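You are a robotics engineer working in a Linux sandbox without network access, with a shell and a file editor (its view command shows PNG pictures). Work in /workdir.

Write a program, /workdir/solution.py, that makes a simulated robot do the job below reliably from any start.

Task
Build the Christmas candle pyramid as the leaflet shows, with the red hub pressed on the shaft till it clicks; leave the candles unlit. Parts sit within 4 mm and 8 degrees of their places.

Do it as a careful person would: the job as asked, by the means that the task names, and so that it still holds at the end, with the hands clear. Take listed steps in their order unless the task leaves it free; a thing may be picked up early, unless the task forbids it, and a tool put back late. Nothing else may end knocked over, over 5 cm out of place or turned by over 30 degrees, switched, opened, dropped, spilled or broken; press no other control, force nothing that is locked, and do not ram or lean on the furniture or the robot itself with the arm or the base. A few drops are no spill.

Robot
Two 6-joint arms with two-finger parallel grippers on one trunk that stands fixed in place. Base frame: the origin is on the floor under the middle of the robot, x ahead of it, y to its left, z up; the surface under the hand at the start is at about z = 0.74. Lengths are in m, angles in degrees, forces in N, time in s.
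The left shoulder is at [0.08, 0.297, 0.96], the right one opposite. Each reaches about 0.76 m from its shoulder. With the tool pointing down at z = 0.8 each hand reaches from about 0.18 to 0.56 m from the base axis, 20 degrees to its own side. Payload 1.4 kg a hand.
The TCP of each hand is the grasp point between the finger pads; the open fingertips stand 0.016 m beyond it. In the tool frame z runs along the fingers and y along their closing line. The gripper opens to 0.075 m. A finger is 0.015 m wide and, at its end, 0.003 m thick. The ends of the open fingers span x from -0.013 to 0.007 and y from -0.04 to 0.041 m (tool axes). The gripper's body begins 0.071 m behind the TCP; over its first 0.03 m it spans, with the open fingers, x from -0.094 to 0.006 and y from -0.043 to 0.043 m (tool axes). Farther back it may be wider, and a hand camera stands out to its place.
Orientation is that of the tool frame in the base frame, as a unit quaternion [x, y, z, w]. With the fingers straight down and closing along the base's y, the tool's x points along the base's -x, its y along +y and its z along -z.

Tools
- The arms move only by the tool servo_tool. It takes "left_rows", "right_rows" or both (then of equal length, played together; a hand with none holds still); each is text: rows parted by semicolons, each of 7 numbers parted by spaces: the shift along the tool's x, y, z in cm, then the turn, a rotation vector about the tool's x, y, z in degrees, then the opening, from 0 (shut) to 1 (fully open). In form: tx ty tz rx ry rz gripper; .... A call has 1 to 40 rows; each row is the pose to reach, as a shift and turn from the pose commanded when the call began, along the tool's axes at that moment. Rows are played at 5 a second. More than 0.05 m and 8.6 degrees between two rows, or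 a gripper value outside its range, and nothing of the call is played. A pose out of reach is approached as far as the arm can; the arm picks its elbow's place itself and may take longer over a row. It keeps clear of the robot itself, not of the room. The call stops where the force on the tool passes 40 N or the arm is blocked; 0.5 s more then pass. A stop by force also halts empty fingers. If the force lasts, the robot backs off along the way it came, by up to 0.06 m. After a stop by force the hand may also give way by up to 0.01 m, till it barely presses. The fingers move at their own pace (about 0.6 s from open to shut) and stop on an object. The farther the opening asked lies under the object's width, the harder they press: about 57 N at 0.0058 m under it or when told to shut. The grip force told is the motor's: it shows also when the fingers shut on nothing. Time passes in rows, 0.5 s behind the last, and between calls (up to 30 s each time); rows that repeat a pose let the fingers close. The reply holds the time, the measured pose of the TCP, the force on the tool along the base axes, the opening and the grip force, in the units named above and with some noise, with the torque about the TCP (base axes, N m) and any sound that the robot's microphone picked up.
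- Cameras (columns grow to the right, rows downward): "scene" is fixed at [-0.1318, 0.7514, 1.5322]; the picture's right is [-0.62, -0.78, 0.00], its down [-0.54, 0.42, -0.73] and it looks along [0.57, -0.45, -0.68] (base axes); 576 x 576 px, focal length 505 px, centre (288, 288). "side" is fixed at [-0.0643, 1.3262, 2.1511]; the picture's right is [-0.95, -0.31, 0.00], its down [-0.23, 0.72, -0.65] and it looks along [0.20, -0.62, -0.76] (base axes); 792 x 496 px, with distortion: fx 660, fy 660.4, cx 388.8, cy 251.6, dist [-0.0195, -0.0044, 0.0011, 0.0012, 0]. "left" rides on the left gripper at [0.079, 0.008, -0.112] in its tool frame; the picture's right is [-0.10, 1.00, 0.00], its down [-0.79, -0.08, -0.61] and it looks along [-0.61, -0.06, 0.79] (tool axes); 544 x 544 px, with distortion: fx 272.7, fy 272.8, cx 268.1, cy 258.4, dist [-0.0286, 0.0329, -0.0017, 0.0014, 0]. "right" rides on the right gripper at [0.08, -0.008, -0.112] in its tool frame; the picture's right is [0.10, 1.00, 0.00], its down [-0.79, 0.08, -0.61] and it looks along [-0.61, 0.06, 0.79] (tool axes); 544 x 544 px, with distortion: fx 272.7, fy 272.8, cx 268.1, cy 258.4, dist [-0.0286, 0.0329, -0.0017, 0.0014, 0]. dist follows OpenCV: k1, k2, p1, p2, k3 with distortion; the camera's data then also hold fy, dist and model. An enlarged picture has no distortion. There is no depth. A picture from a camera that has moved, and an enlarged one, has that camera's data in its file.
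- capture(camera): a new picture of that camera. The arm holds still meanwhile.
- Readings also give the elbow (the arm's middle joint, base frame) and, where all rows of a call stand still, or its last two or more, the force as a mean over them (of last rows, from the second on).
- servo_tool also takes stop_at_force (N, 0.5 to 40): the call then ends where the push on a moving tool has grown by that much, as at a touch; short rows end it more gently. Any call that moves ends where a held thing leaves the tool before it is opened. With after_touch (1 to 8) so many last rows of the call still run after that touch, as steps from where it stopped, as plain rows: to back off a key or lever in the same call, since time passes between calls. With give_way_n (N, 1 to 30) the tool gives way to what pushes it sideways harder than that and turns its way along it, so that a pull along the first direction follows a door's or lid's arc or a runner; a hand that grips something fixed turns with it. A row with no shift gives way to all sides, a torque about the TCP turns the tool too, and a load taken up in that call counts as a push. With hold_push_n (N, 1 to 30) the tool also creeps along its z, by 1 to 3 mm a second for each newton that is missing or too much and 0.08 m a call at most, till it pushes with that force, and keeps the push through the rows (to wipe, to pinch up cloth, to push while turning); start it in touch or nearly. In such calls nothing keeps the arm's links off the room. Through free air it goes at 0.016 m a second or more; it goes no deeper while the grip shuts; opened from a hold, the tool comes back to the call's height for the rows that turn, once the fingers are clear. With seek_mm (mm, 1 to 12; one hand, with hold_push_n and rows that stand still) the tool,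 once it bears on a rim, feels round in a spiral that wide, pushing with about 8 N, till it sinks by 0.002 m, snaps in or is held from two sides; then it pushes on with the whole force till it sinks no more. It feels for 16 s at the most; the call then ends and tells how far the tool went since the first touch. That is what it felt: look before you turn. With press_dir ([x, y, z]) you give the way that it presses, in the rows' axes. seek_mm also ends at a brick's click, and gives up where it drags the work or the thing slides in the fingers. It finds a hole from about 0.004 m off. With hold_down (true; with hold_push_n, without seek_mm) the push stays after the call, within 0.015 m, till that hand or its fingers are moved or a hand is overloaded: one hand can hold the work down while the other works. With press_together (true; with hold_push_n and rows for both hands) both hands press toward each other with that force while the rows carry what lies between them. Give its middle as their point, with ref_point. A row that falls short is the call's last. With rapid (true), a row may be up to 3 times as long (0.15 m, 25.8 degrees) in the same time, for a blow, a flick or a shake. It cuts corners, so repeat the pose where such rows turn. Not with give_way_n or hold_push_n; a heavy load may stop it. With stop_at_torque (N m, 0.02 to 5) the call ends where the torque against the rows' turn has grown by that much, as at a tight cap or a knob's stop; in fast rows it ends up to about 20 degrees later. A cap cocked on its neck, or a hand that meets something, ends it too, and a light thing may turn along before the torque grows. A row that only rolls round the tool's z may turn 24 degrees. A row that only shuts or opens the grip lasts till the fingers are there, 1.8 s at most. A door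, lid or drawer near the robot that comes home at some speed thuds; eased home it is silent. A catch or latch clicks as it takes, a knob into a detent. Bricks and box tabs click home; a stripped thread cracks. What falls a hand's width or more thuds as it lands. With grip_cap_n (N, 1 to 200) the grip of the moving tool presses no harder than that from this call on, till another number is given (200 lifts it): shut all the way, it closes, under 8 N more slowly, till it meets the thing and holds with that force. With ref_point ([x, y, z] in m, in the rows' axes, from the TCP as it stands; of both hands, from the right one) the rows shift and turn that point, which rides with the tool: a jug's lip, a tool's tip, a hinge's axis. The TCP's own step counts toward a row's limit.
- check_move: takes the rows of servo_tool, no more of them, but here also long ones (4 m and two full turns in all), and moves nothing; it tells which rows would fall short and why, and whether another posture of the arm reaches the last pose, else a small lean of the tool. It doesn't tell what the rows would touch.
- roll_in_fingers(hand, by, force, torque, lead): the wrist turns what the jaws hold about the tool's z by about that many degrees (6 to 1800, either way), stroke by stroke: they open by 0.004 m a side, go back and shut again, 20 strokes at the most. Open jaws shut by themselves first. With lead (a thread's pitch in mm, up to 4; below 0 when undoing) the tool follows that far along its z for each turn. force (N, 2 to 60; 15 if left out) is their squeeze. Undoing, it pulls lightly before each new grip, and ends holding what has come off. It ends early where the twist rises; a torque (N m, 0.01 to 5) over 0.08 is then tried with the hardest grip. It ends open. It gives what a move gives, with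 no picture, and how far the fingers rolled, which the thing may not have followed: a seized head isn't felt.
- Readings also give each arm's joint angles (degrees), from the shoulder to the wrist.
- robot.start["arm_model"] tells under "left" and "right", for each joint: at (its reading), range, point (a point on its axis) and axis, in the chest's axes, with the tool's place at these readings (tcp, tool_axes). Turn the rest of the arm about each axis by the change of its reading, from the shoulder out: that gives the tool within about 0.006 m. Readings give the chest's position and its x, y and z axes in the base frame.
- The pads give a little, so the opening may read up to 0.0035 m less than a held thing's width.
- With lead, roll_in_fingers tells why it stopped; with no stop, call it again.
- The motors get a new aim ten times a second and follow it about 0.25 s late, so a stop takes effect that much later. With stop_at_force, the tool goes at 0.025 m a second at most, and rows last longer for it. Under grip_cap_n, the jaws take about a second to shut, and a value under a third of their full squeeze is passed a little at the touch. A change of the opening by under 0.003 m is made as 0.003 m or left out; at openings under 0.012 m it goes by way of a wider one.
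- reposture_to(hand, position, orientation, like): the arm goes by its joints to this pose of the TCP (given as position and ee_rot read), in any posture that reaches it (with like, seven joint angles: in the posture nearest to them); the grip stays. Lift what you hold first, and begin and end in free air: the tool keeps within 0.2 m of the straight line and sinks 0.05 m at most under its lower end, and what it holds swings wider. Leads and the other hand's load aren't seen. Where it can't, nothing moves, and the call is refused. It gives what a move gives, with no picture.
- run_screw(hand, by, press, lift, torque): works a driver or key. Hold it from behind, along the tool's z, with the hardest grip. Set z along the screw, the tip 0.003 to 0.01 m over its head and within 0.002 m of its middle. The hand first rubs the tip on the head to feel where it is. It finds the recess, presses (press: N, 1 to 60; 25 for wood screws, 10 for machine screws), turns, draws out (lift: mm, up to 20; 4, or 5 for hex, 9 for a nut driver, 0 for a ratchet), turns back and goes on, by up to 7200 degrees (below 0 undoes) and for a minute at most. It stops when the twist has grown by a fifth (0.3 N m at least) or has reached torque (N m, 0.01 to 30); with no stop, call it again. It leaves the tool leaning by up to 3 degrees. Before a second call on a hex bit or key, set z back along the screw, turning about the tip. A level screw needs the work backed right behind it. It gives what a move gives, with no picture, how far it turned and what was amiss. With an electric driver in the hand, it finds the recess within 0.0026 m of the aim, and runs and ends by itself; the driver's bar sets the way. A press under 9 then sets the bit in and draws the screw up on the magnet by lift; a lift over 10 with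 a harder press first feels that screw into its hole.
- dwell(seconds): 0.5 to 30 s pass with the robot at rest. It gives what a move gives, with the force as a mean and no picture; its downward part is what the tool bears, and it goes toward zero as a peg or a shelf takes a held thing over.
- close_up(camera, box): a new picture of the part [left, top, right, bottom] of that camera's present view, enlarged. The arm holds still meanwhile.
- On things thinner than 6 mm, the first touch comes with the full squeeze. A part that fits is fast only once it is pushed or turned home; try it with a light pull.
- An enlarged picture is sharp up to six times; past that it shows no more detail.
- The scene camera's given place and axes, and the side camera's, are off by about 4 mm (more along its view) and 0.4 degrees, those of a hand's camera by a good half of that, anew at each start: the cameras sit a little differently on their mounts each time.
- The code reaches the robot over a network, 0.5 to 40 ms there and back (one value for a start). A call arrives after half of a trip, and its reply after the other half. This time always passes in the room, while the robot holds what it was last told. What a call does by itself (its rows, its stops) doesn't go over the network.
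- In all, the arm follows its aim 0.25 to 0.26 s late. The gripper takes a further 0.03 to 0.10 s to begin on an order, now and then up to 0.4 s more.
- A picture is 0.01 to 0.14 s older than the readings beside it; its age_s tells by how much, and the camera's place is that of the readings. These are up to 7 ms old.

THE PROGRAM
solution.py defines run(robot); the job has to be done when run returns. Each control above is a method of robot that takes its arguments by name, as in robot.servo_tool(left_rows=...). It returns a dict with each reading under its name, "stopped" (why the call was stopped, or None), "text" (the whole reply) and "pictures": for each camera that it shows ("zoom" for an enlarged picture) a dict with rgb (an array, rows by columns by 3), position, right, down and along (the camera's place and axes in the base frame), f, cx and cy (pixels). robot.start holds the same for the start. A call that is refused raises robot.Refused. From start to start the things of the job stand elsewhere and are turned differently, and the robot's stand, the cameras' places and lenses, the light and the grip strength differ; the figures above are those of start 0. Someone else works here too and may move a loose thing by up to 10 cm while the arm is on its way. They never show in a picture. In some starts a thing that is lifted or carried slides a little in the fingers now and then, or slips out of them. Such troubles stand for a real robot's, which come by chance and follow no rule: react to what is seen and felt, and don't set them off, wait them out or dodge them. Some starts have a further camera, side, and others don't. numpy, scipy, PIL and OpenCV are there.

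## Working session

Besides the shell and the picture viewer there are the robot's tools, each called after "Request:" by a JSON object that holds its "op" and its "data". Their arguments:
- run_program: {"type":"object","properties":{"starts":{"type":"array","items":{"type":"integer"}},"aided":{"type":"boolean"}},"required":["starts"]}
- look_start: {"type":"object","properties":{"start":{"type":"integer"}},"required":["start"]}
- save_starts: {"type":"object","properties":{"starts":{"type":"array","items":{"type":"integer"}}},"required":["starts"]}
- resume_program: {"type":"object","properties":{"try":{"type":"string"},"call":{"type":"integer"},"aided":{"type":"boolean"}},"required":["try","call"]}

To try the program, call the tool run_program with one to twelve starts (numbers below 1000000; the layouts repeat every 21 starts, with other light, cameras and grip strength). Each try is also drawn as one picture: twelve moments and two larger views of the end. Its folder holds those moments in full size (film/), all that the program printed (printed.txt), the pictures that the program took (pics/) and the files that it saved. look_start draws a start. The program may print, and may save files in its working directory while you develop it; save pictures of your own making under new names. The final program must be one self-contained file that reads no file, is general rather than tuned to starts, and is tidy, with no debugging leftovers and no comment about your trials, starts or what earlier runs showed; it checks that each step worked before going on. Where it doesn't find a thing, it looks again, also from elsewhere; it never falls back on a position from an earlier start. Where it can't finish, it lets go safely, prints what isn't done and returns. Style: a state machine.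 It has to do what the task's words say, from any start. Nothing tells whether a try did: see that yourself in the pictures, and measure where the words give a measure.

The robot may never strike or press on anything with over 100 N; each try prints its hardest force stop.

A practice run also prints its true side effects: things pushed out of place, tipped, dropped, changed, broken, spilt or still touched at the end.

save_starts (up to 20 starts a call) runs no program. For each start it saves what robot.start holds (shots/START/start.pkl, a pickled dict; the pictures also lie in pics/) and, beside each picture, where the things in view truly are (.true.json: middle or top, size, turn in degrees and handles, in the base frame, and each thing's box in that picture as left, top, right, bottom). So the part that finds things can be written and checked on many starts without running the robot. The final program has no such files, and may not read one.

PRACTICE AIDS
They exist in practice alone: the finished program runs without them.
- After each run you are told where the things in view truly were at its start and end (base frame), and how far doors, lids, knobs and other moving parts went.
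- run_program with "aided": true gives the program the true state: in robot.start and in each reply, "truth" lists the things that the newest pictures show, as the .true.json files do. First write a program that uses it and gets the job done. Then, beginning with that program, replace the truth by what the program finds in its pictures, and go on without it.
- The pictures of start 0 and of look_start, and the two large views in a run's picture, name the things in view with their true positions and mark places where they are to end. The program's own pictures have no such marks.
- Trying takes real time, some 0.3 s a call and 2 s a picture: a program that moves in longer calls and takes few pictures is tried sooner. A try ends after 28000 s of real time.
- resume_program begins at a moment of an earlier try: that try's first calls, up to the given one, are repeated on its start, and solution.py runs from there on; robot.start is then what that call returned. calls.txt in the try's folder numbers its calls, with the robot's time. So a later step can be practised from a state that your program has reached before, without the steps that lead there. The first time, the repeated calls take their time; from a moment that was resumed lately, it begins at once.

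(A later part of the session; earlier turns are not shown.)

Request:
{"op": "run_program", "data": {"starts": [168,169,170,172,174,175,176,179,182,184,186,187]}}

```text
start 168: the program ran to its end; ended at 724 s after 610 calls; force stops 0; side effects: none; picture: runs/042_start168/film.png
truly, at the start (base frame, m): eight-sided pyramid base middle [0.52, 0.21, 0.758], turned -90.0 degrees; white turntable middle [0.565, -0.109, 0.84], turned -90.0 degrees; wooden snowman middle [0.294, 0.41, 0.769], turned 92.0 degrees; wooden fir tree middle [0.34, 0.473, 0.782], turned 13.0 degrees; wooden fir tree middle [0.314, 0.17, 0.782], turned 150.0 degrees; turned pillar middle [0.432, 0.072, 0.819], turned -90.0 degrees; turned pillar middle [0.432, 0.026, 0.819], turned -90.0 degrees; turned pillar middle [0.432, -0.02, 0.819], turned -90.0 degrees; turned pillar middle [0.432, -0.066, 0.819], turned -90.0 degrees; top cross middle [0.565, 0.018, 0.761], turned -90.0 degrees; fan paddle middle [0.433, 0.53, 0.771], turned -90.0 degrees; fan paddle middle [0.354, 0.597, 0.749], turned -87.0 degrees; fan paddle middle [0.454, 0.395, 0.756], turned -12.0 degrees; fan paddle middle [0.569, 0.53, 0.771], turned -90.0 degrees; fan paddle middle [0.569, 0.455, 0.771], turned -90.0 degrees; fan paddle middle [0.569, 0.38, 0.771], turned -90.0 degrees
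truly, at the end (base frame, m): eight-sided pyramid base middle [0.52, 0.21, 0.758], turned -90.0 degrees; white turntable middle [0.521, 0.211, 0.845], turned 49.0 degrees; wooden snowman middle [0.548, 0.188, 0.8], turned 49.0 degrees; wooden fir tree middle [0.488, 0.199, 0.804], turned 44.0 degrees; wooden fir tree middle [0.527, 0.245, 0.804], turned 75.0 degrees; turned pillar middle [0.468, 0.158, 0.824], turned -85.0 degrees; turned pillar middle [0.468, 0.262, 0.824], turned -61.0 degrees; turned pillar middle [0.572, 0.262, 0.824], turned -74.0 degrees; turned pillar middle [0.573, 0.158, 0.824], turned -53.0 degrees; top cross middle [0.52, 0.21, 0.894], turned -90.0 degrees; fan paddle middle [0.433, 0.53, 0.771], turned -90.0 degrees; fan paddle middle [0.354, 0.597, 0.749], turned -87.0 degrees; fan paddle middle [0.454, 0.395, 0.756], turned -12.0 degrees; fan paddle middle [0.569, 0.53, 0.771], turned -90.0 degrees; fan paddle middle [0.569, 0.455, 0.771], turned -90.0 degrees; fan paddle middle [0.569, 0.38, 0.771], turned -90.0 degrees
inject turntable 2
drop at [  49.65 -166.7    43.29]
Not done: candle (4), hub (1), paddle (6), pressing the hub. Last trouble: the tree is not where it was.
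seated 9 troubles 2 calls 610

start 169: the program ran to its end; ended at 680 s after 572 calls; force stops 0; side effects: none; picture: runs/042_start169/film.png
truly, at the start (base frame, m): eight-sided pyramid base middle [0.47, 0.01, 0.758], turned -90.0 degrees; white turntable middle [0.515, -0.309, 0.84], turned -90.0 degrees; wooden snowman middle [0.364, 0.15, 0.778], turned -140.0 degrees; wooden fir tree middle [0.291, 0.253, 0.782], turned 111.0 degrees; wooden fir tree middle [0.246, -0.11, 0.773], turned 93.0 degrees; turned pillar middle [0.382, -0.128, 0.819], turned -90.0 degrees; turned pillar middle [0.382, -0.174, 0.819], turned -90.0 degrees; turned pillar middle [0.382, -0.22, 0.819], turned -90.0 degrees; turned pillar middle [0.382, -0.266, 0.819], turned -90.0 degrees; top cross middle [0.515, -0.182, 0.761], turned -90.0 degrees; fan paddle middle [0.383, 0.33, 0.771], turned -90.0 degrees; fan paddle middle [0.383, 0.255, 0.771], turned -90.0 degrees; fan paddle middle [0.266, 0.163, 0.759], turned -128.0 degrees; fan paddle middle [0.519, 0.33, 0.771], turned -90.0 degrees; fan paddle middle [0.519, 0.255, 0.771], turned -90.0 degrees; fan paddle middle [0.519, 0.18, 0.771], turned -90.0 degrees
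truly, at the end (base frame, m): eight-sided pyramid base middle [0.47, 0.01, 0.758], turned -90.0 degrees; white turntable middle [0.47, 0.01, 0.845], turned -63.0 degrees; wooden snowman middle [0.439, -0.006, 0.8], turned -62.0 degrees; wooden fir tree middle [0.472, 0.044, 0.804], turned -158.0 degrees; wooden fir tree middle [0.5, -0.01, 0.804], turned -59.0 degrees; turned pillar middle [0.418, 0.062, 0.824], turned -70.0 degrees; turned pillar middle [0.522, -0.042, 0.824], turned -74.0 degrees; turned pillar middle [0.418, -0.042, 0.824], turned 115.0 degrees; turned pillar middle [0.522, 0.062, 0.824], turned -62.0 degrees; top cross middle [0.471, 0.01, 0.894], turned -90.0 degrees; fan paddle middle [0.383, 0.33, 0.771], turned -90.0 degrees; fan paddle middle [0.383, 0.255, 0.771], turned -90.0 degrees; fan paddle middle [0.266, 0.163, 0.758], turned -117.0 degrees; fan paddle middle [0.519, 0.33, 0.771], turned -90.0 degrees; fan paddle middle [0.519, 0.255, 0.771], turned -90.0 degrees; fan paddle middle [0.519, 0.18, 0.771], turned -90.0 degrees
inject turntable 1
drop at [  48.16 -190.18   49.26]
Not done: candle (4), hub (1), paddle (6), pressing the hub. Last trouble: not in sight: cross.
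seated 9 troubles 2 calls 572

start 170: the program ran to its end; ended at 1214 s after 850 calls; force stops 0; side effects: none; picture: runs/042_start170/film.png
truly, at the start (base frame, m): eight-sided pyramid base middle [0.526, 0.065, 0.758], turned -89.0 degrees; white turntable middle [0.579, -0.253, 0.84], turned -89.0 degrees; wooden snowman middle [0.289, 0.277, 0.769], turned -111.0 degrees; wooden fir tree middle [0.362, 0.116, 0.785], turned -22.0 degrees; wooden fir tree middle [0.326, 0.004, 0.782], turned -3.0 degrees; turned pillar middle [0.441, -0.076, 0.819], turned -89.0 degrees; turned pillar middle [0.442, -0.122, 0.819], turned -89.0 degrees; turned pillar middle [0.444, -0.168, 0.819], turned -89.0 degrees; turned pillar middle [0.445, -0.214, 0.819], turned -89.0 degrees; top cross middle [0.576, -0.126, 0.761], turned -89.0 degrees; fan paddle middle [0.384, 0.391, 0.771], turned -48.0 degrees; fan paddle middle [0.432, 0.307, 0.771], turned -89.0 degrees; fan paddle middle [0.434, 0.232, 0.771], turned -89.0 degrees; fan paddle middle [0.566, 0.386, 0.771], turned -89.0 degrees; fan paddle middle [0.568, 0.311, 0.771], turned -89.0 degrees; fan paddle middle [0.57, 0.236, 0.771], turned -89.0 degrees
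truly, at the end (base frame, m): eight-sided pyramid base middle [0.526, 0.065, 0.758], turned -89.0 degrees; white turntable middle [0.526, 0.065, 0.845], turned -115.0 degrees; wooden snowman middle [0.494, 0.08, 0.8], turned -119.0 degrees; wooden fir tree middle [0.555, 0.084, 0.804], turned 28.0 degrees; wooden fir tree middle [0.529, 0.03, 0.804], turned -39.0 degrees; turned pillar middle [0.576, 0.118, 0.824], turned -54.0 degrees; turned pillar middle [0.473, 0.115, 0.824], turned -59.0 degrees; turned pillar middle [0.475, 0.011, 0.824], turned -73.0 degrees; turned pillar middle [0.579, 0.014, 0.824], turned -44.0 degrees; top cross middle [0.526, 0.064, 0.894], turned -88.0 degrees; fan paddle middle [0.384, 0.391, 0.771], turned -48.0 degrees; fan paddle middle [0.432, 0.307, 0.771], turned -89.0 degrees; fan paddle middle [0.434, 0.232, 0.771], turned -89.0 degrees; fan paddle middle [0.566, 0.386, 0.771], turned -89.0 degrees; fan paddle middle [0.568, 0.311, 0.771], turned -89.0 degrees; fan paddle middle [0.57, 0.236, 0.771], turned -89.0 degrees
inject cross 1
drop at [  45.44 -108.65  151.65]
Not done: candle (4), hub (1), paddle (6), pressing the hub. Last trouble: the cross is not where it was.
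seated 9 troubles 8 calls 850

start 172: the program ran to its end; ended at 1064 s after 949 calls; force stops 0; side effects: none; picture: runs/042_start172/film.png
truly, at the start (base frame, m): eight-sided pyramid base middle [0.579, 0.066, 0.758], turned -90.0 degrees; white turntable middle [0.625, -0.253, 0.84], turned -90.0 degrees; wooden snowman middle [0.335, 0.15, 0.769], turned 55.0 degrees; wooden fir tree middle [0.38, 0.205, 0.782], turned -103.0 degrees; wooden fir tree middle [0.373, -0.109, 0.782], turned 100.0 degrees; turned pillar middle [0.492, -0.073, 0.819], turned -90.0 degrees; turned pillar middle [0.492, -0.119, 0.819], turned -90.0 degrees; turned pillar middle [0.492, -0.165, 0.819], turned -90.0 degrees; turned pillar middle [0.492, -0.211, 0.819], turned -90.0 degrees; top cross middle [0.625, -0.126, 0.761], turned -90.0 degrees; fan paddle middle [0.411, 0.41, 0.754], turned -3.0 degrees; fan paddle middle [0.49, 0.31, 0.771], turned -90.0 degrees; fan paddle middle [0.491, 0.235, 0.771], turned -90.0 degrees; fan paddle middle [0.631, 0.407, 0.762], turned 73.0 degrees; fan paddle middle [0.626, 0.311, 0.771], turned -90.0 degrees; fan paddle middle [0.627, 0.236, 0.771], turned -90.0 degrees
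truly, at the end (base frame, m): eight-sided pyramid base middle [0.579, 0.066, 0.758], turned -90.0 degrees; white turntable middle [0.579, 0.066, 0.845], turned -60.0 degrees; wooden snowman middle [0.549, 0.049, 0.8], turned -59.0 degrees; wooden fir tree middle [0.58, 0.101, 0.804], turned 71.0 degrees; wooden fir tree middle [0.609, 0.048, 0.804], turned 102.0 degrees; turned pillar middle [0.631, 0.118, 0.824], turned -57.0 degrees; turned pillar middle [0.632, 0.014, 0.824], turned -83.0 degrees; turned pillar middle [0.527, 0.013, 0.824], turned -65.0 degrees; turned pillar middle [0.527, 0.118, 0.824], turned -84.0 degrees; top cross middle [0.498, 0.192, 0.771], turned -164.0 degrees; fan paddle middle [0.411, 0.41, 0.754], turned -3.0 degrees; fan paddle middle [0.49, 0.31, 0.771], turned -90.0 degrees; fan paddle middle [0.49, 0.236, 0.771], turned -89.0 degrees; fan paddle middle [0.631, 0.408, 0.762], turned 73.0 degrees; fan paddle middle [0.626, 0.311, 0.771], turned -90.0 degrees; fan paddle middle [0.627, 0.236, 0.771], turned -90.0 degrees
inject flip 2
flipped at [-82.87 123.19  42.27] -0.9451913686085156
Not done: cross (1), candle (4), hub (1), paddle (6), pressing the hub. Last trouble: the cross is not where it was.
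seated 8 troubles 10 calls 949

start 174: the program ran to its end; ended at 607 s after 527 calls; force stops 0; side effects: none; picture: runs/042_start174/film.png
truly, at the start (base frame, m): eight-sided pyramid base middle [0.57, 0.16, 0.758], turned -90.0 degrees; white turntable middle [0.615, -0.159, 0.84], turned -90.0 degrees; wooden snowman middle [0.338, 0.232, 0.769], turned -125.0 degrees; wooden fir tree middle [0.369, 0.319, 0.782], turned -43.0 degrees; wooden fir tree middle [0.386, -0.074, 0.782], turned 1.0 degrees; turned pillar middle [0.482, 0.022, 0.819], turned -90.0 degrees; turned pillar middle [0.482, -0.024, 0.819], turned -90.0 degrees; turned pillar middle [0.482, -0.07, 0.819], turned -90.0 degrees; turned pillar middle [0.482, -0.116, 0.819], turned -90.0 degrees; top cross middle [0.615, -0.032, 0.761], turned -90.0 degrees; fan paddle middle [0.482, 0.48, 0.771], turned -90.0 degrees; fan paddle middle [0.322, 0.446, 0.745], turned -35.0 degrees; fan paddle middle [0.482, 0.33, 0.771], turned -90.0 degrees; fan paddle middle [0.635, 0.496, 0.762], turned 65.0 degrees; fan paddle middle [0.618, 0.405, 0.771], turned -90.0 degrees; fan paddle middle [0.461, 0.397, 0.77], turned -93.0 degrees
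truly, at the end (base frame, m): eight-sided pyramid base middle [0.57, 0.16, 0.758], turned -90.0 degrees; white turntable middle [0.57, 0.16, 0.845], turned 31.0 degrees; wooden snowman middle [0.588, 0.13, 0.8], turned 32.0 degrees; wooden fir tree middle [0.535, 0.158, 0.805], turned -127.0 degrees; wooden fir tree middle [0.587, 0.19, 0.804], turned -107.0 degrees; turned pillar middle [0.622, 0.212, 0.824], turned -70.0 degrees; turned pillar middle [0.519, 0.108, 0.824], turned -75.0 degrees; turned pillar middle [0.518, 0.212, 0.824], turned -69.0 degrees; turned pillar middle [0.622, 0.108, 0.824], turned -61.0 degrees; top cross middle [0.571, 0.16, 0.894], turned -90.0 degrees; fan paddle middle [0.483, 0.48, 0.771], turned -90.0 degrees; fan paddle middle [0.322, 0.446, 0.745], turned -35.0 degrees; fan paddle middle [0.483, 0.33, 0.771], turned -90.0 degrees; fan paddle middle [0.635, 0.496, 0.762], turned 64.0 degrees; fan paddle middle [0.619, 0.405, 0.771], turned -90.0 degrees; fan paddle middle [0.462, 0.397, 0.77], turned -94.0 degrees
inject turntable 3
drop at [ 40.58 -92.36 239.86]
Not done: candle (4), hub (1), paddle (6), pressing the hub. Last trouble: stopped in row 1 (right hand): the held thing left the tool.
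seated 9 troubles 1 calls 527

start 175: the program ran to its end; ended at 569 s after 499 calls; force stops 0; side effects: none; picture: runs/042_start175/film.png
truly, at the start (base frame, m): eight-sided pyramid base middle [0.563, 0.163, 0.758], turned 90.0 degrees; white turntable middle [0.555, -0.164, 0.84], turned -92.0 degrees; wooden snowman middle [0.409, 0.263, 0.778], turned -7.0 degrees; wooden fir tree middle [0.349, 0.394, 0.782], turned -85.0 degrees; wooden fir tree middle [0.404, 0.088, 0.782], turned 140.0 degrees; turned pillar middle [0.428, 0.021, 0.819], turned -92.0 degrees; turned pillar middle [0.427, -0.024, 0.819], turned -92.0 degrees; turned pillar middle [0.425, -0.07, 0.819], turned -92.0 degrees; turned pillar middle [0.424, -0.116, 0.819], turned -92.0 degrees; top cross middle [0.559, -0.037, 0.761], turned -92.0 degrees; fan paddle middle [0.403, 0.494, 0.772], turned -134.0 degrees; fan paddle middle [0.441, 0.404, 0.771], turned -92.0 degrees; fan paddle middle [0.356, 0.327, 0.764], turned -107.0 degrees; fan paddle middle [0.579, 0.475, 0.771], turned -92.0 degrees; fan paddle middle [0.577, 0.4, 0.771], turned -92.0 degrees; fan paddle middle [0.574, 0.325, 0.771], turned -92.0 degrees
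truly, at the end (base frame, m): eight-sided pyramid base middle [0.524, 0.166, 0.758], turned 88.0 degrees; white turntable middle [0.524, 0.165, 0.845], turned -57.0 degrees; wooden snowman middle [0.495, 0.146, 0.8], turned -53.0 degrees; wooden fir tree middle [0.522, 0.2, 0.804], turned -33.0 degrees; wooden fir tree middle [0.555, 0.149, 0.804], turned -67.0 degrees; turned pillar middle [0.574, 0.112, 0.824], turned -79.0 degrees; turned pillar middle [0.473, 0.219, 0.824], turned -76.0 degrees; turned pillar middle [0.47, 0.115, 0.824], turned -87.0 degrees; turned pillar middle [0.578, 0.215, 0.824], turned -57.0 degrees; top cross middle [0.524, 0.165, 0.894], turned -92.0 degrees; fan paddle middle [0.403, 0.494, 0.772], turned -133.0 degrees; fan paddle middle [0.441, 0.404, 0.771], turned -92.0 degrees; fan paddle middle [0.356, 0.327, 0.764], turned -107.0 degrees; fan paddle middle [0.579, 0.475, 0.771], turned -92.0 degrees; fan paddle middle [0.577, 0.4, 0.771], turned -92.0 degrees; fan paddle middle [0.574, 0.325, 0.771], turned -92.0 degrees
inject turntable 0
drop at [  40.74 -320.01   15.33]
Not done: candle (4), hub (1), paddle (6), pressing the hub. Last trouble: stopped in row 1 (right hand): the held thing left the tool.
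seated 9 troubles 1 calls 499

start 176: the program ran to its end; ended at 509 s after 491 calls; force stops 0; side effects: none; picture: runs/042_start176/film.png
truly, at the start (base frame, m): eight-sided pyramid base middle [0.556, 0.038, 0.758], turned -90.0 degrees; white turntable middle [0.622, -0.301, 0.84], turned -90.0 degrees; wooden snowman middle [0.368, 0.128, 0.778], turned -153.0 degrees; wooden fir tree middle [0.352, 0.215, 0.773], turned 20.0 degrees; wooden fir tree middle [0.374, 0.04, 0.782], turned -69.0 degrees; turned pillar middle [0.489, -0.12, 0.819], turned -90.0 degrees; turned pillar middle [0.489, -0.166, 0.819], turned -90.0 degrees; turned pillar middle [0.489, -0.212, 0.819], turned -90.0 degrees; turned pillar middle [0.489, -0.258, 0.819], turned -90.0 degrees; top cross middle [0.622, -0.174, 0.761], turned -90.0 degrees; fan paddle middle [0.489, 0.338, 0.771], turned -90.0 degrees; fan paddle middle [0.353, 0.307, 0.752], turned -66.0 degrees; fan paddle middle [0.489, 0.188, 0.771], turned -90.0 degrees; fan paddle middle [0.662, 0.386, 0.754], turned 88.0 degrees; fan paddle middle [0.625, 0.263, 0.771], turned -90.0 degrees; fan paddle middle [0.625, 0.188, 0.771], turned -90.0 degrees
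truly, at the end (base frame, m): eight-sided pyramid base middle [0.556, 0.038, 0.758], turned -90.0 degrees; white turntable middle [0.556, 0.038, 0.845], turned -53.0 degrees; wooden snowman middle [0.528, 0.017, 0.8], turned -51.0 degrees; wooden fir tree middle [0.551, 0.073, 0.804], turned 172.0 degrees; wooden fir tree middle [0.588, 0.025, 0.804], turned -39.0 degrees; turned pillar middle [0.608, 0.09, 0.824], turned -64.0 degrees; turned pillar middle [0.608, -0.014, 0.824], turned -84.0 degrees; turned pillar middle [0.504, -0.015, 0.825], turned -95.0 degrees; turned pillar middle [0.504, 0.09, 0.824], turned -40.0 degrees; top cross middle [0.557, 0.038, 0.894], turned -90.0 degrees; fan paddle middle [0.489, 0.338, 0.771], turned -90.0 degrees; fan paddle middle [0.353, 0.307, 0.752], turned -66.0 degrees; fan paddle middle [0.489, 0.188, 0.771], turned -90.0 degrees; fan paddle middle [0.662, 0.386, 0.754], turned 89.0 degrees; fan paddle middle [0.625, 0.263, 0.771], turned -90.0 degrees; fan paddle middle [0.625, 0.188, 0.771], turned -90.0 degrees
inject cross 1
drop at [ -58.01 -179.3   102.78]
Not done: candle (4), hub (1), paddle (6), pressing the hub. Last trouble: stopped in row 1 (right hand): the held thing left the tool.
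seated 9 troubles 1 calls 491

start 179: the program ran to its end; ended at 2031 s after 1732 calls; force stops 0; side effects: none; picture: runs/042_start179/film.png
truly, at the start (base frame, m): eight-sided pyramid base middle [0.518, 0.162, 0.758], turned -92.0 degrees; white turntable middle [0.553, -0.158, 0.84], turned -92.0 degrees; wooden snowman middle [0.358, 0.223, 0.781], turned -92.0 degrees; wooden fir tree middle [0.422, 0.276, 0.761], turned -106.0 degrees; wooden fir tree middle [0.356, 0.167, 0.785], turned -92.0 degrees; turned pillar middle [0.426, 0.027, 0.819], turned -92.0 degrees; turned pillar middle [0.424, -0.019, 0.819], turned -92.0 degrees; turned pillar middle [0.423, -0.065, 0.819], turned -92.0 degrees; turned pillar middle [0.421, -0.111, 0.819], turned -92.0 degrees; top cross middle [0.557, -0.032, 0.761], turned -92.0 degrees; fan paddle middle [0.442, 0.485, 0.771], turned -92.0 degrees; fan paddle middle [0.328, 0.403, 0.753], turned -159.0 degrees; fan paddle middle [0.449, 0.392, 0.768], turned -44.0 degrees; fan paddle middle [0.578, 0.48, 0.771], turned -92.0 degrees; fan paddle middle [0.599, 0.41, 0.764], turned -98.0 degrees; fan paddle middle [0.573, 0.33, 0.771], turned -92.0 degrees
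truly, at the end (base frame, m): eight-sided pyramid base middle [0.516, 0.157, 0.758], turned -94.0 degrees; white turntable middle [0.516, 0.156, 0.845], turned 167.0 degrees; wooden snowman middle [0.464, -0.159, 0.762], turned 88.0 degrees; wooden fir tree middle [0.558, 0.091, 0.779], turned 88.0 degrees; wooden fir tree middle [0.676, 0.261, 0.752], turned -25.0 degrees; turned pillar middle [0.475, 0.219, 0.825], turned 11.0 degrees; turned pillar middle [0.46, 0.109, 0.824], turned -19.0 degrees; turned pillar middle [0.722, 0.125, 0.748], turned 179.0 degrees; turned pillar middle [0.738, 0.191, 0.748], turned -176.0 degrees; top cross middle [0.517, 0.156, 0.79], turned -171.0 degrees; fan paddle middle [0.442, 0.484, 0.771], turned -92.0 degrees; fan paddle middle [0.328, 0.402, 0.753], turned -159.0 degrees; fan paddle middle [0.453, 0.391, 0.767], turned -42.0 degrees; fan paddle middle [0.578, 0.48, 0.771], turned -92.0 degrees; fan paddle middle [0.605, 0.411, 0.763], turned -101.0 degrees; fan paddle middle [0.573, 0.33, 0.771], turned -92.0 degrees
inject cross 3
drop at [  0.91   1.45 184.12]
Not done: snowman (1), tree (2), pillar (2), cross (1), candle (4), hub (1), paddle (6), pressing the hub. Last trouble: it does not go in.
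seated 3 troubles 10 calls 1732

start 182: the program ran to its end; ended at 633 s after 576 calls; force stops 0; side effects: none; picture: runs/042_start182/film.png
truly, at the start (base frame, m): eight-sided pyramid base middle [0.57, 0.16, 0.758], turned -90.0 degrees; white turntable middle [0.615, -0.159, 0.84], turned -90.0 degrees; wooden snowman middle [0.408, 0.216, 0.781], turned -90.0 degrees; wooden fir tree middle [0.348, 0.248, 0.773], turned 102.0 degrees; wooden fir tree middle [0.348, 0.05, 0.773], turned 84.0 degrees; turned pillar middle [0.482, 0.022, 0.819], turned -90.0 degrees; turned pillar middle [0.482, -0.024, 0.819], turned -90.0 degrees; turned pillar middle [0.482, -0.07, 0.819], turned -90.0 degrees; turned pillar middle [0.482, -0.116, 0.819], turned -90.0 degrees; top cross middle [0.615, -0.032, 0.761], turned -90.0 degrees; fan paddle middle [0.393, 0.559, 0.756], turned 26.0 degrees; fan paddle middle [0.458, 0.342, 0.761], turned -176.0 degrees; fan paddle middle [0.389, 0.432, 0.756], turned 179.0 degrees; fan paddle middle [0.619, 0.48, 0.771], turned -90.0 degrees; fan paddle middle [0.619, 0.405, 0.771], turned -90.0 degrees; fan paddle middle [0.619, 0.33, 0.771], turned -90.0 degrees
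truly, at the end (base frame, m): eight-sided pyramid base middle [0.57, 0.16, 0.758], turned -90.0 degrees; white turntable middle [0.57, 0.159, 0.845], turned -76.0 degrees; wooden snowman middle [0.594, 0.135, 0.8], turned 46.0 degrees; wooden fir tree middle [0.579, 0.193, 0.804], turned -50.0 degrees; wooden fir tree middle [0.536, 0.151, 0.804], turned 94.0 degrees; turned pillar middle [0.623, 0.108, 0.824], turned -42.0 degrees; turned pillar middle [0.518, 0.108, 0.824], turned -83.0 degrees; turned pillar middle [0.622, 0.212, 0.824], turned -89.0 degrees; turned pillar middle [0.519, 0.212, 0.824], turned -71.0 degrees; top cross middle [0.571, 0.16, 0.894], turned -90.0 degrees; fan paddle middle [0.393, 0.559, 0.756], turned 26.0 degrees; fan paddle middle [0.458, 0.342, 0.76], turned -177.0 degrees; fan paddle middle [0.389, 0.432, 0.756], turned 179.0 degrees; fan paddle middle [0.619, 0.48, 0.771], turned -90.0 degrees; fan paddle middle [0.619, 0.405, 0.771], turned -90.0 degrees; fan paddle middle [0.619, 0.33, 0.771], turned -90.0 degrees
inject turntable 1
drop at [-47.26  53.46 423.07]
Not done: candle (4), hub (1), paddle (6), pressing the hub. Last trouble: stopped in row 1 (right hand): the held thing left the tool.
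seated 9 troubles 1 calls 576

start 184: the program ran to its end; ended at 525 s after 498 calls; force stops 0; side effects: none; picture: runs/042_start184/film.png
truly, at the start (base frame, m): eight-sided pyramid base middle [0.57, 0.01, 0.758], turned -90.0 degrees; white turntable middle [0.615, -0.309, 0.84], turned -90.0 degrees; wooden snowman middle [0.651, 0.195, 0.778], turned -158.0 degrees; wooden fir tree middle [0.446, 0.129, 0.764], turned 114.0 degrees; wooden fir tree middle [0.408, 0.01, 0.785], turned -90.0 degrees; turned pillar middle [0.482, -0.128, 0.819], turned -90.0 degrees; turned pillar middle [0.482, -0.174, 0.819], turned -90.0 degrees; turned pillar middle [0.482, -0.22, 0.819], turned -90.0 degrees; turned pillar middle [0.482, -0.266, 0.819], turned -90.0 degrees; top cross middle [0.615, -0.182, 0.761], turned -90.0 degrees; fan paddle middle [0.468, 0.344, 0.771], turned 56.0 degrees; fan paddle middle [0.483, 0.255, 0.771], turned -90.0 degrees; fan paddle middle [0.548, 0.169, 0.767], turned -93.0 degrees; fan paddle middle [0.619, 0.33, 0.771], turned -90.0 degrees; fan paddle middle [0.619, 0.255, 0.771], turned -90.0 degrees; fan paddle middle [0.348, 0.228, 0.751], turned -156.0 degrees
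truly, at the end (base frame, m): eight-sided pyramid base middle [0.57, 0.01, 0.758], turned -90.0 degrees; white turntable middle [0.57, 0.01, 0.845], turned -32.0 degrees; wooden snowman middle [0.552, -0.02, 0.8], turned -31.0 degrees; wooden fir tree middle [0.554, 0.04, 0.804], turned -108.0 degrees; wooden fir tree middle [0.605, 0.008, 0.804], turned 48.0 degrees; turned pillar middle [0.622, 0.062, 0.824], turned -75.0 degrees; turned pillar middle [0.519, 0.062, 0.824], turned -65.0 degrees; turned pillar middle [0.518, -0.042, 0.824], turned -71.0 degrees; turned pillar middle [0.623, -0.042, 0.824], turned -81.0 degrees; top cross middle [0.571, 0.01, 0.894], turned -90.0 degrees; fan paddle middle [0.468, 0.344, 0.771], turned 56.0 degrees; fan paddle middle [0.483, 0.255, 0.771], turned -90.0 degrees; fan paddle middle [0.548, 0.169, 0.767], turned -93.0 degrees; fan paddle middle [0.619, 0.33, 0.771], turned -90.0 degrees; fan paddle middle [0.619, 0.255, 0.771], turned -90.0 degrees; fan paddle middle [0.348, 0.228, 0.751], turned -156.0 degrees
inject turntable 2
drop at [ 0.5  -0.58 14.93]
Not done: candle (4), hub (1), paddle (6), pressing the hub. Last trouble: stopped in row 1 (right hand): the held thing left the tool.
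seated 9 troubles 1 calls 498

start 186: the program ran to its end; ended at 544 s after 494 calls; force stops 0; side effects: none; picture: runs/042_start186/film.png
truly, at the start (base frame, m): eight-sided pyramid base middle [0.57, 0.06, 0.758], turned -90.0 degrees; white turntable middle [0.615, -0.259, 0.84], turned -90.0 degrees; wooden snowman middle [0.364, 0.377, 0.778], turned 36.0 degrees; wooden fir tree middle [0.336, 0.134, 0.773], turned 179.0 degrees; wooden fir tree middle [0.347, 0.053, 0.773], turned 54.0 degrees; turned pillar middle [0.482, -0.078, 0.819], turned -90.0 degrees; turned pillar middle [0.482, -0.124, 0.819], turned -90.0 degrees; turned pillar middle [0.482, -0.17, 0.819], turned -90.0 degrees; turned pillar middle [0.482, -0.216, 0.819], turned -90.0 degrees; top cross middle [0.615, -0.132, 0.761], turned -90.0 degrees; fan paddle middle [0.472, 0.391, 0.772], turned 80.0 degrees; fan paddle middle [0.483, 0.305, 0.771], turned -90.0 degrees; fan paddle middle [0.483, 0.23, 0.771], turned -90.0 degrees; fan paddle middle [0.619, 0.38, 0.771], turned -90.0 degrees; fan paddle middle [0.619, 0.305, 0.771], turned -90.0 degrees; fan paddle middle [0.619, 0.23, 0.771], turned -90.0 degrees
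truly, at the end (base frame, m): eight-sided pyramid base middle [0.57, 0.06, 0.758], turned -90.0 degrees; white turntable middle [0.57, 0.06, 0.845], turned -63.0 degrees; wooden snowman middle [0.539, 0.044, 0.8], turned -59.0 degrees; wooden fir tree middle [0.599, 0.041, 0.804], turned 176.0 degrees; wooden fir tree middle [0.572, 0.094, 0.804], turned 106.0 degrees; turned pillar middle [0.623, 0.111, 0.824], turned -74.0 degrees; turned pillar middle [0.519, 0.007, 0.824], turned -85.0 degrees; turned pillar middle [0.519, 0.111, 0.824], turned -65.0 degrees; turned pillar middle [0.623, 0.008, 0.824], turned -107.0 degrees; top cross middle [0.57, 0.059, 0.894], turned -90.0 degrees; fan paddle middle [0.472, 0.391, 0.772], turned 80.0 degrees; fan paddle middle [0.483, 0.305, 0.771], turned -90.0 degrees; fan paddle middle [0.483, 0.23, 0.771], turned -90.0 degrees; fan paddle middle [0.619, 0.38, 0.771], turned -90.0 degrees; fan paddle middle [0.619, 0.305, 0.771], turned -90.0 degrees; fan paddle middle [0.619, 0.23, 0.771], turned -90.0 degrees
inject cross 3
drop at [  20.98 -200.81   75.57]
Not done: candle (4), hub (1), paddle (6), pressing the hub. Last trouble: stopped in row 1 (right hand): the held thing left the tool.
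seated 9 troubles 1 calls 494

start 187: the program ran to its end; ended at 891 s after 520 calls; force stops 0; side effects: none; picture: runs/042_start187/film.png
truly, at the start (base frame, m): eight-sided pyramid base middle [0.601, 0.089, 0.758], turned -3.0 degrees; white turntable middle [0.609, -0.259, 0.84], turned -91.0 degrees; wooden snowman middle [0.465, 0.171, 0.778], turned -7.0 degrees; wooden fir tree middle [0.377, 0.302, 0.782], turned 102.0 degrees; wooden fir tree middle [0.439, 0.053, 0.782], turned 125.0 degrees; turned pillar middle [0.48, -0.076, 0.819], turned -91.0 degrees; turned pillar middle [0.479, -0.122, 0.819], turned -91.0 degrees; turned pillar middle [0.478, -0.168, 0.819], turned -91.0 degrees; turned pillar middle [0.477, -0.214, 0.819], turned -91.0 degrees; top cross middle [0.612, -0.132, 0.761], turned -91.0 degrees; fan paddle middle [0.441, 0.396, 0.772], turned -125.0 degrees; fan paddle middle [0.486, 0.307, 0.771], turned -91.0 degrees; fan paddle middle [0.485, 0.232, 0.771], turned -91.0 degrees; fan paddle middle [0.657, 0.4, 0.755], turned -91.0 degrees; fan paddle middle [0.623, 0.267, 0.771], turned -150.0 degrees; fan paddle middle [0.353, 0.135, 0.751], turned -174.0 degrees
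truly, at the end (base frame, m): eight-sided pyramid base middle [0.567, 0.081, 0.758], turned -3.0 degrees; white turntable middle [0.548, -0.253, 0.837], turned -92.0 degrees; wooden snowman middle [0.465, 0.171, 0.778], turned -7.0 degrees; wooden fir tree middle [0.377, 0.302, 0.782], turned 102.0 degrees; wooden fir tree middle [0.439, 0.053, 0.782], turned 125.0 degrees; turned pillar middle [0.48, -0.076, 0.819], turned -91.0 degrees; turned pillar middle [0.479, -0.122, 0.819], turned -91.0 degrees; turned pillar middle [0.478, -0.168, 0.819], turned -91.0 degrees; turned pillar middle [0.477, -0.214, 0.819], turned -91.0 degrees; top cross middle [0.612, -0.132, 0.761], turned -91.0 degrees; fan paddle middle [0.441, 0.396, 0.772], turned -125.0 degrees; fan paddle middle [0.486, 0.307, 0.771], turned -91.0 degrees; fan paddle middle [0.485, 0.232, 0.771], turned -91.0 degrees; fan paddle middle [0.657, 0.4, 0.755], turned -91.0 degrees; fan paddle middle [0.623, 0.267, 0.771], turned -150.0 degrees; fan paddle middle [0.353, 0.135, 0.751], turned -174.0 degrees
inject turntable 1
drop at [  10.75 -310.24   66.12]
Not done: turntable (1), snowman (1), tree (2), pillar (4), cross (1), candle (4), hub (1), paddle (6), pressing the hub. Last trouble: not in sight: turntable.
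seated 0 troubles 10 calls 520
```

```bash
cd /workdir; for r in runs/042_start{170,172,179,187,169}; do echo "# $r"; awk '/^== /{st=$2" "$4} /^   route/{rt=$2} /^!! /{print st, rt, substr($0,11,120)} /DROP|FLIP/{print st,$0} /found (cross|turntable)/{print st,$0}' $r/dev.txt; done; cat dev/lm.py
```

```text
# runs/042_start170
survey 0    found cross 0.93 [  44.98 -191.84   -0.41] tilt 0 yaw -0
survey 0    found turntable 0.97 [  45.38 -318.77    0.41] tilt 0 yaw -0
put 392    DROP at [  45.44 -108.65  151.65] tilt 6
put 392 cross  Stopped('stopped in row 1 (right hand): the held thing left the tool') 
plan 485 cross  NoWay('not in sight: cross') 
plan 528 cross  NoWay('not in sight: cross') 
plan 571 cross  NoWay('not in sight: cross') 
plan 614 cross  NoWay('not in sight: cross') 
plan 657 cross  NoWay('not in sight: cross') 
plan 700 cross  NoWay('not in sight: cross') 
survey 701    found cross 0.84 [  45.26 -109.93   15.55] tilt 15 yaw 3
take 743 cross  Lost('the cross is not where it was') 
survey 747    found cross 0.93 [  23.56 -180.36   -0.62] tilt 0 yaw 18
# runs/042_start172
survey 0    found cross 0.96 [  45.05 -192.1    -0.62] tilt 0 yaw -0
survey 0    found turntable 0.97 [  44.52 -318.88    0.89] tilt 0 yaw -0
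take 372    FLIP 0.013000000000000001
survey 405    found cross 0.83 [-78.93 128.65  25.35] tilt 10 yaw 107
take 446 cross  Lost('the cross is not where it was') 
take 502 cross  Lost('the cross is not where it was') 
take 558 cross  Lost('the cross is not where it was') 
take 615 cross  Lost('the cross is not where it was') 
take 668 cross  Lost('the cross is not where it was') 
take 721 cross  Lost('the cross is not where it was') 
take 774 cross  Lost('the cross is not where it was') 
take 827 cross  Lost('the cross is not where it was') 
take 883 cross  Lost('the cross is not where it was') 
take 936 cross  Lost('the cross is not where it was') 
# runs/042_start179
survey 0    found cross 0.93 [  44.87 -191.58   -0.28] tilt 0 yaw -0
survey 0    found turntable 0.90 [  44.61 -318.65    1.38] tilt 0 yaw -0
put 418    DROP at [  0.91   1.45 184.12] tilt 0
put 418 cross  Stopped('stopped in row 1 (left hand): the held thing left the tool') 
plan 557 cross  NoWay('not in sight: pillar, cross, turntable') 
plan 603 cross  NoWay('not in sight: pillar, cross, turntable') 
survey 604    found turntable 0.71 [ 0.45 -0.27 17.96] tilt 14 yaw 7
put 700 turntable  Lost('the turntable is not where it was') 
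put 871 snowman  Blocked('it does not go in') 
put 984 snowman  Blocked('it does not go in') 
put 1089 snowman  Blocked('it does not go in') 
put 1269 snowman  Blocked('it does not go in') 
put 1484 snowman  NoWay('out of reach') 
put 1603 snowman  Blocked('it does not go in') 
# runs/042_start187
survey 0    found cross 0.95 [  45.   -192.11   -0.48] tilt 0 yaw -0
survey 0    found turntable 0.95 [  44.63 -318.9     1.25] tilt 0 yaw -0
put 81    DROP at [  10.75 -310.24   66.12] tilt 1
put 81 turntable  Stopped('stopped in row 1 (right hand): the held thing left the tool') 
plan 174 turntable  NoWay('not in sight: turntable') 
plan 217 turntable  NoWay('not in sight: turntable') 
plan 260 turntable  NoWay('not in sight: turntable') 
plan 303 turntable  NoWay('not in sight: turntable') 
plan 346 turntable  NoWay('not in sight: turntable') 
plan 389 turntable  NoWay('not in sight: turntable') 
plan 432 turntable  NoWay('not in sight: turntable') 
plan 475 turntable  NoWay('not in sight: turntable') 
plan 518 turntable  NoWay('not in sight: turntable') 
# runs/042_start169
survey 0    found cross 0.93 [  44.43 -191.47    0.54] tilt 0 yaw -0
survey 0    found turntable 0.95 [  44.78 -318.83    0.84] tilt 0 yaw -0
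put 58    DROP at [  48.16 -190.18   49.26] tilt 0
put 58 turntable  Stopped('stopped in row 1 (right hand): the held thing left the tool') 
survey 109    found turntable 0.96 [  45.28 -192.27   10.5 ] tilt 0 yaw 11
plan 469 pillar  NoWay('not in sight: cross') 
survey 470    found cross 0.95 [  44.79 -191.86   -0.16] tilt 0 yaw -0
# lm.py SIZE COLS run:look[.view] ... -> tmp/a.png
import sys,cv2,glob,numpy as np
size=int(sys.argv[1]); cols=int(sys.argv[2]); ims=[]
for arg in sys.argv[3:]:
    if ':' in arg: r,a=arg.split(':'); run='/workdir/runs/'+r
    else: a=arg
    if a[0]=='p':
        ims.append(cv2.imread(glob.glob(f'{run}/pics/{int(a[1:]):03d}_*.png')[0])); continue
    k,*w=a.split('.'); im=cv2.imread(f'{run}/look{int(k):03d}.jpg'); n=im.shape[1]//im.shape[0]
    for i in (map(int,w) if w else range(n)):
        t=im[:,i*im.shape[0]:(i+1)*im.shape[0]].copy(); cv2.putText(t,f'{run.split("start")[1]}:{k}.{i}',(4,20),0,.7,(0,255,255),2); ims.append(t)
ims=[cv2.resize(i,(size,size),interpolation=cv2.INTER_AREA) for i in ims]; ims+=[ims[0]*0]*(-len(ims)%cols)
cv2.imwrite('/workdir/tmp/a.png',np.vstack([np.hstack(ims[k:k+cols]) for k in range(0,len(ims),cols)]))
```

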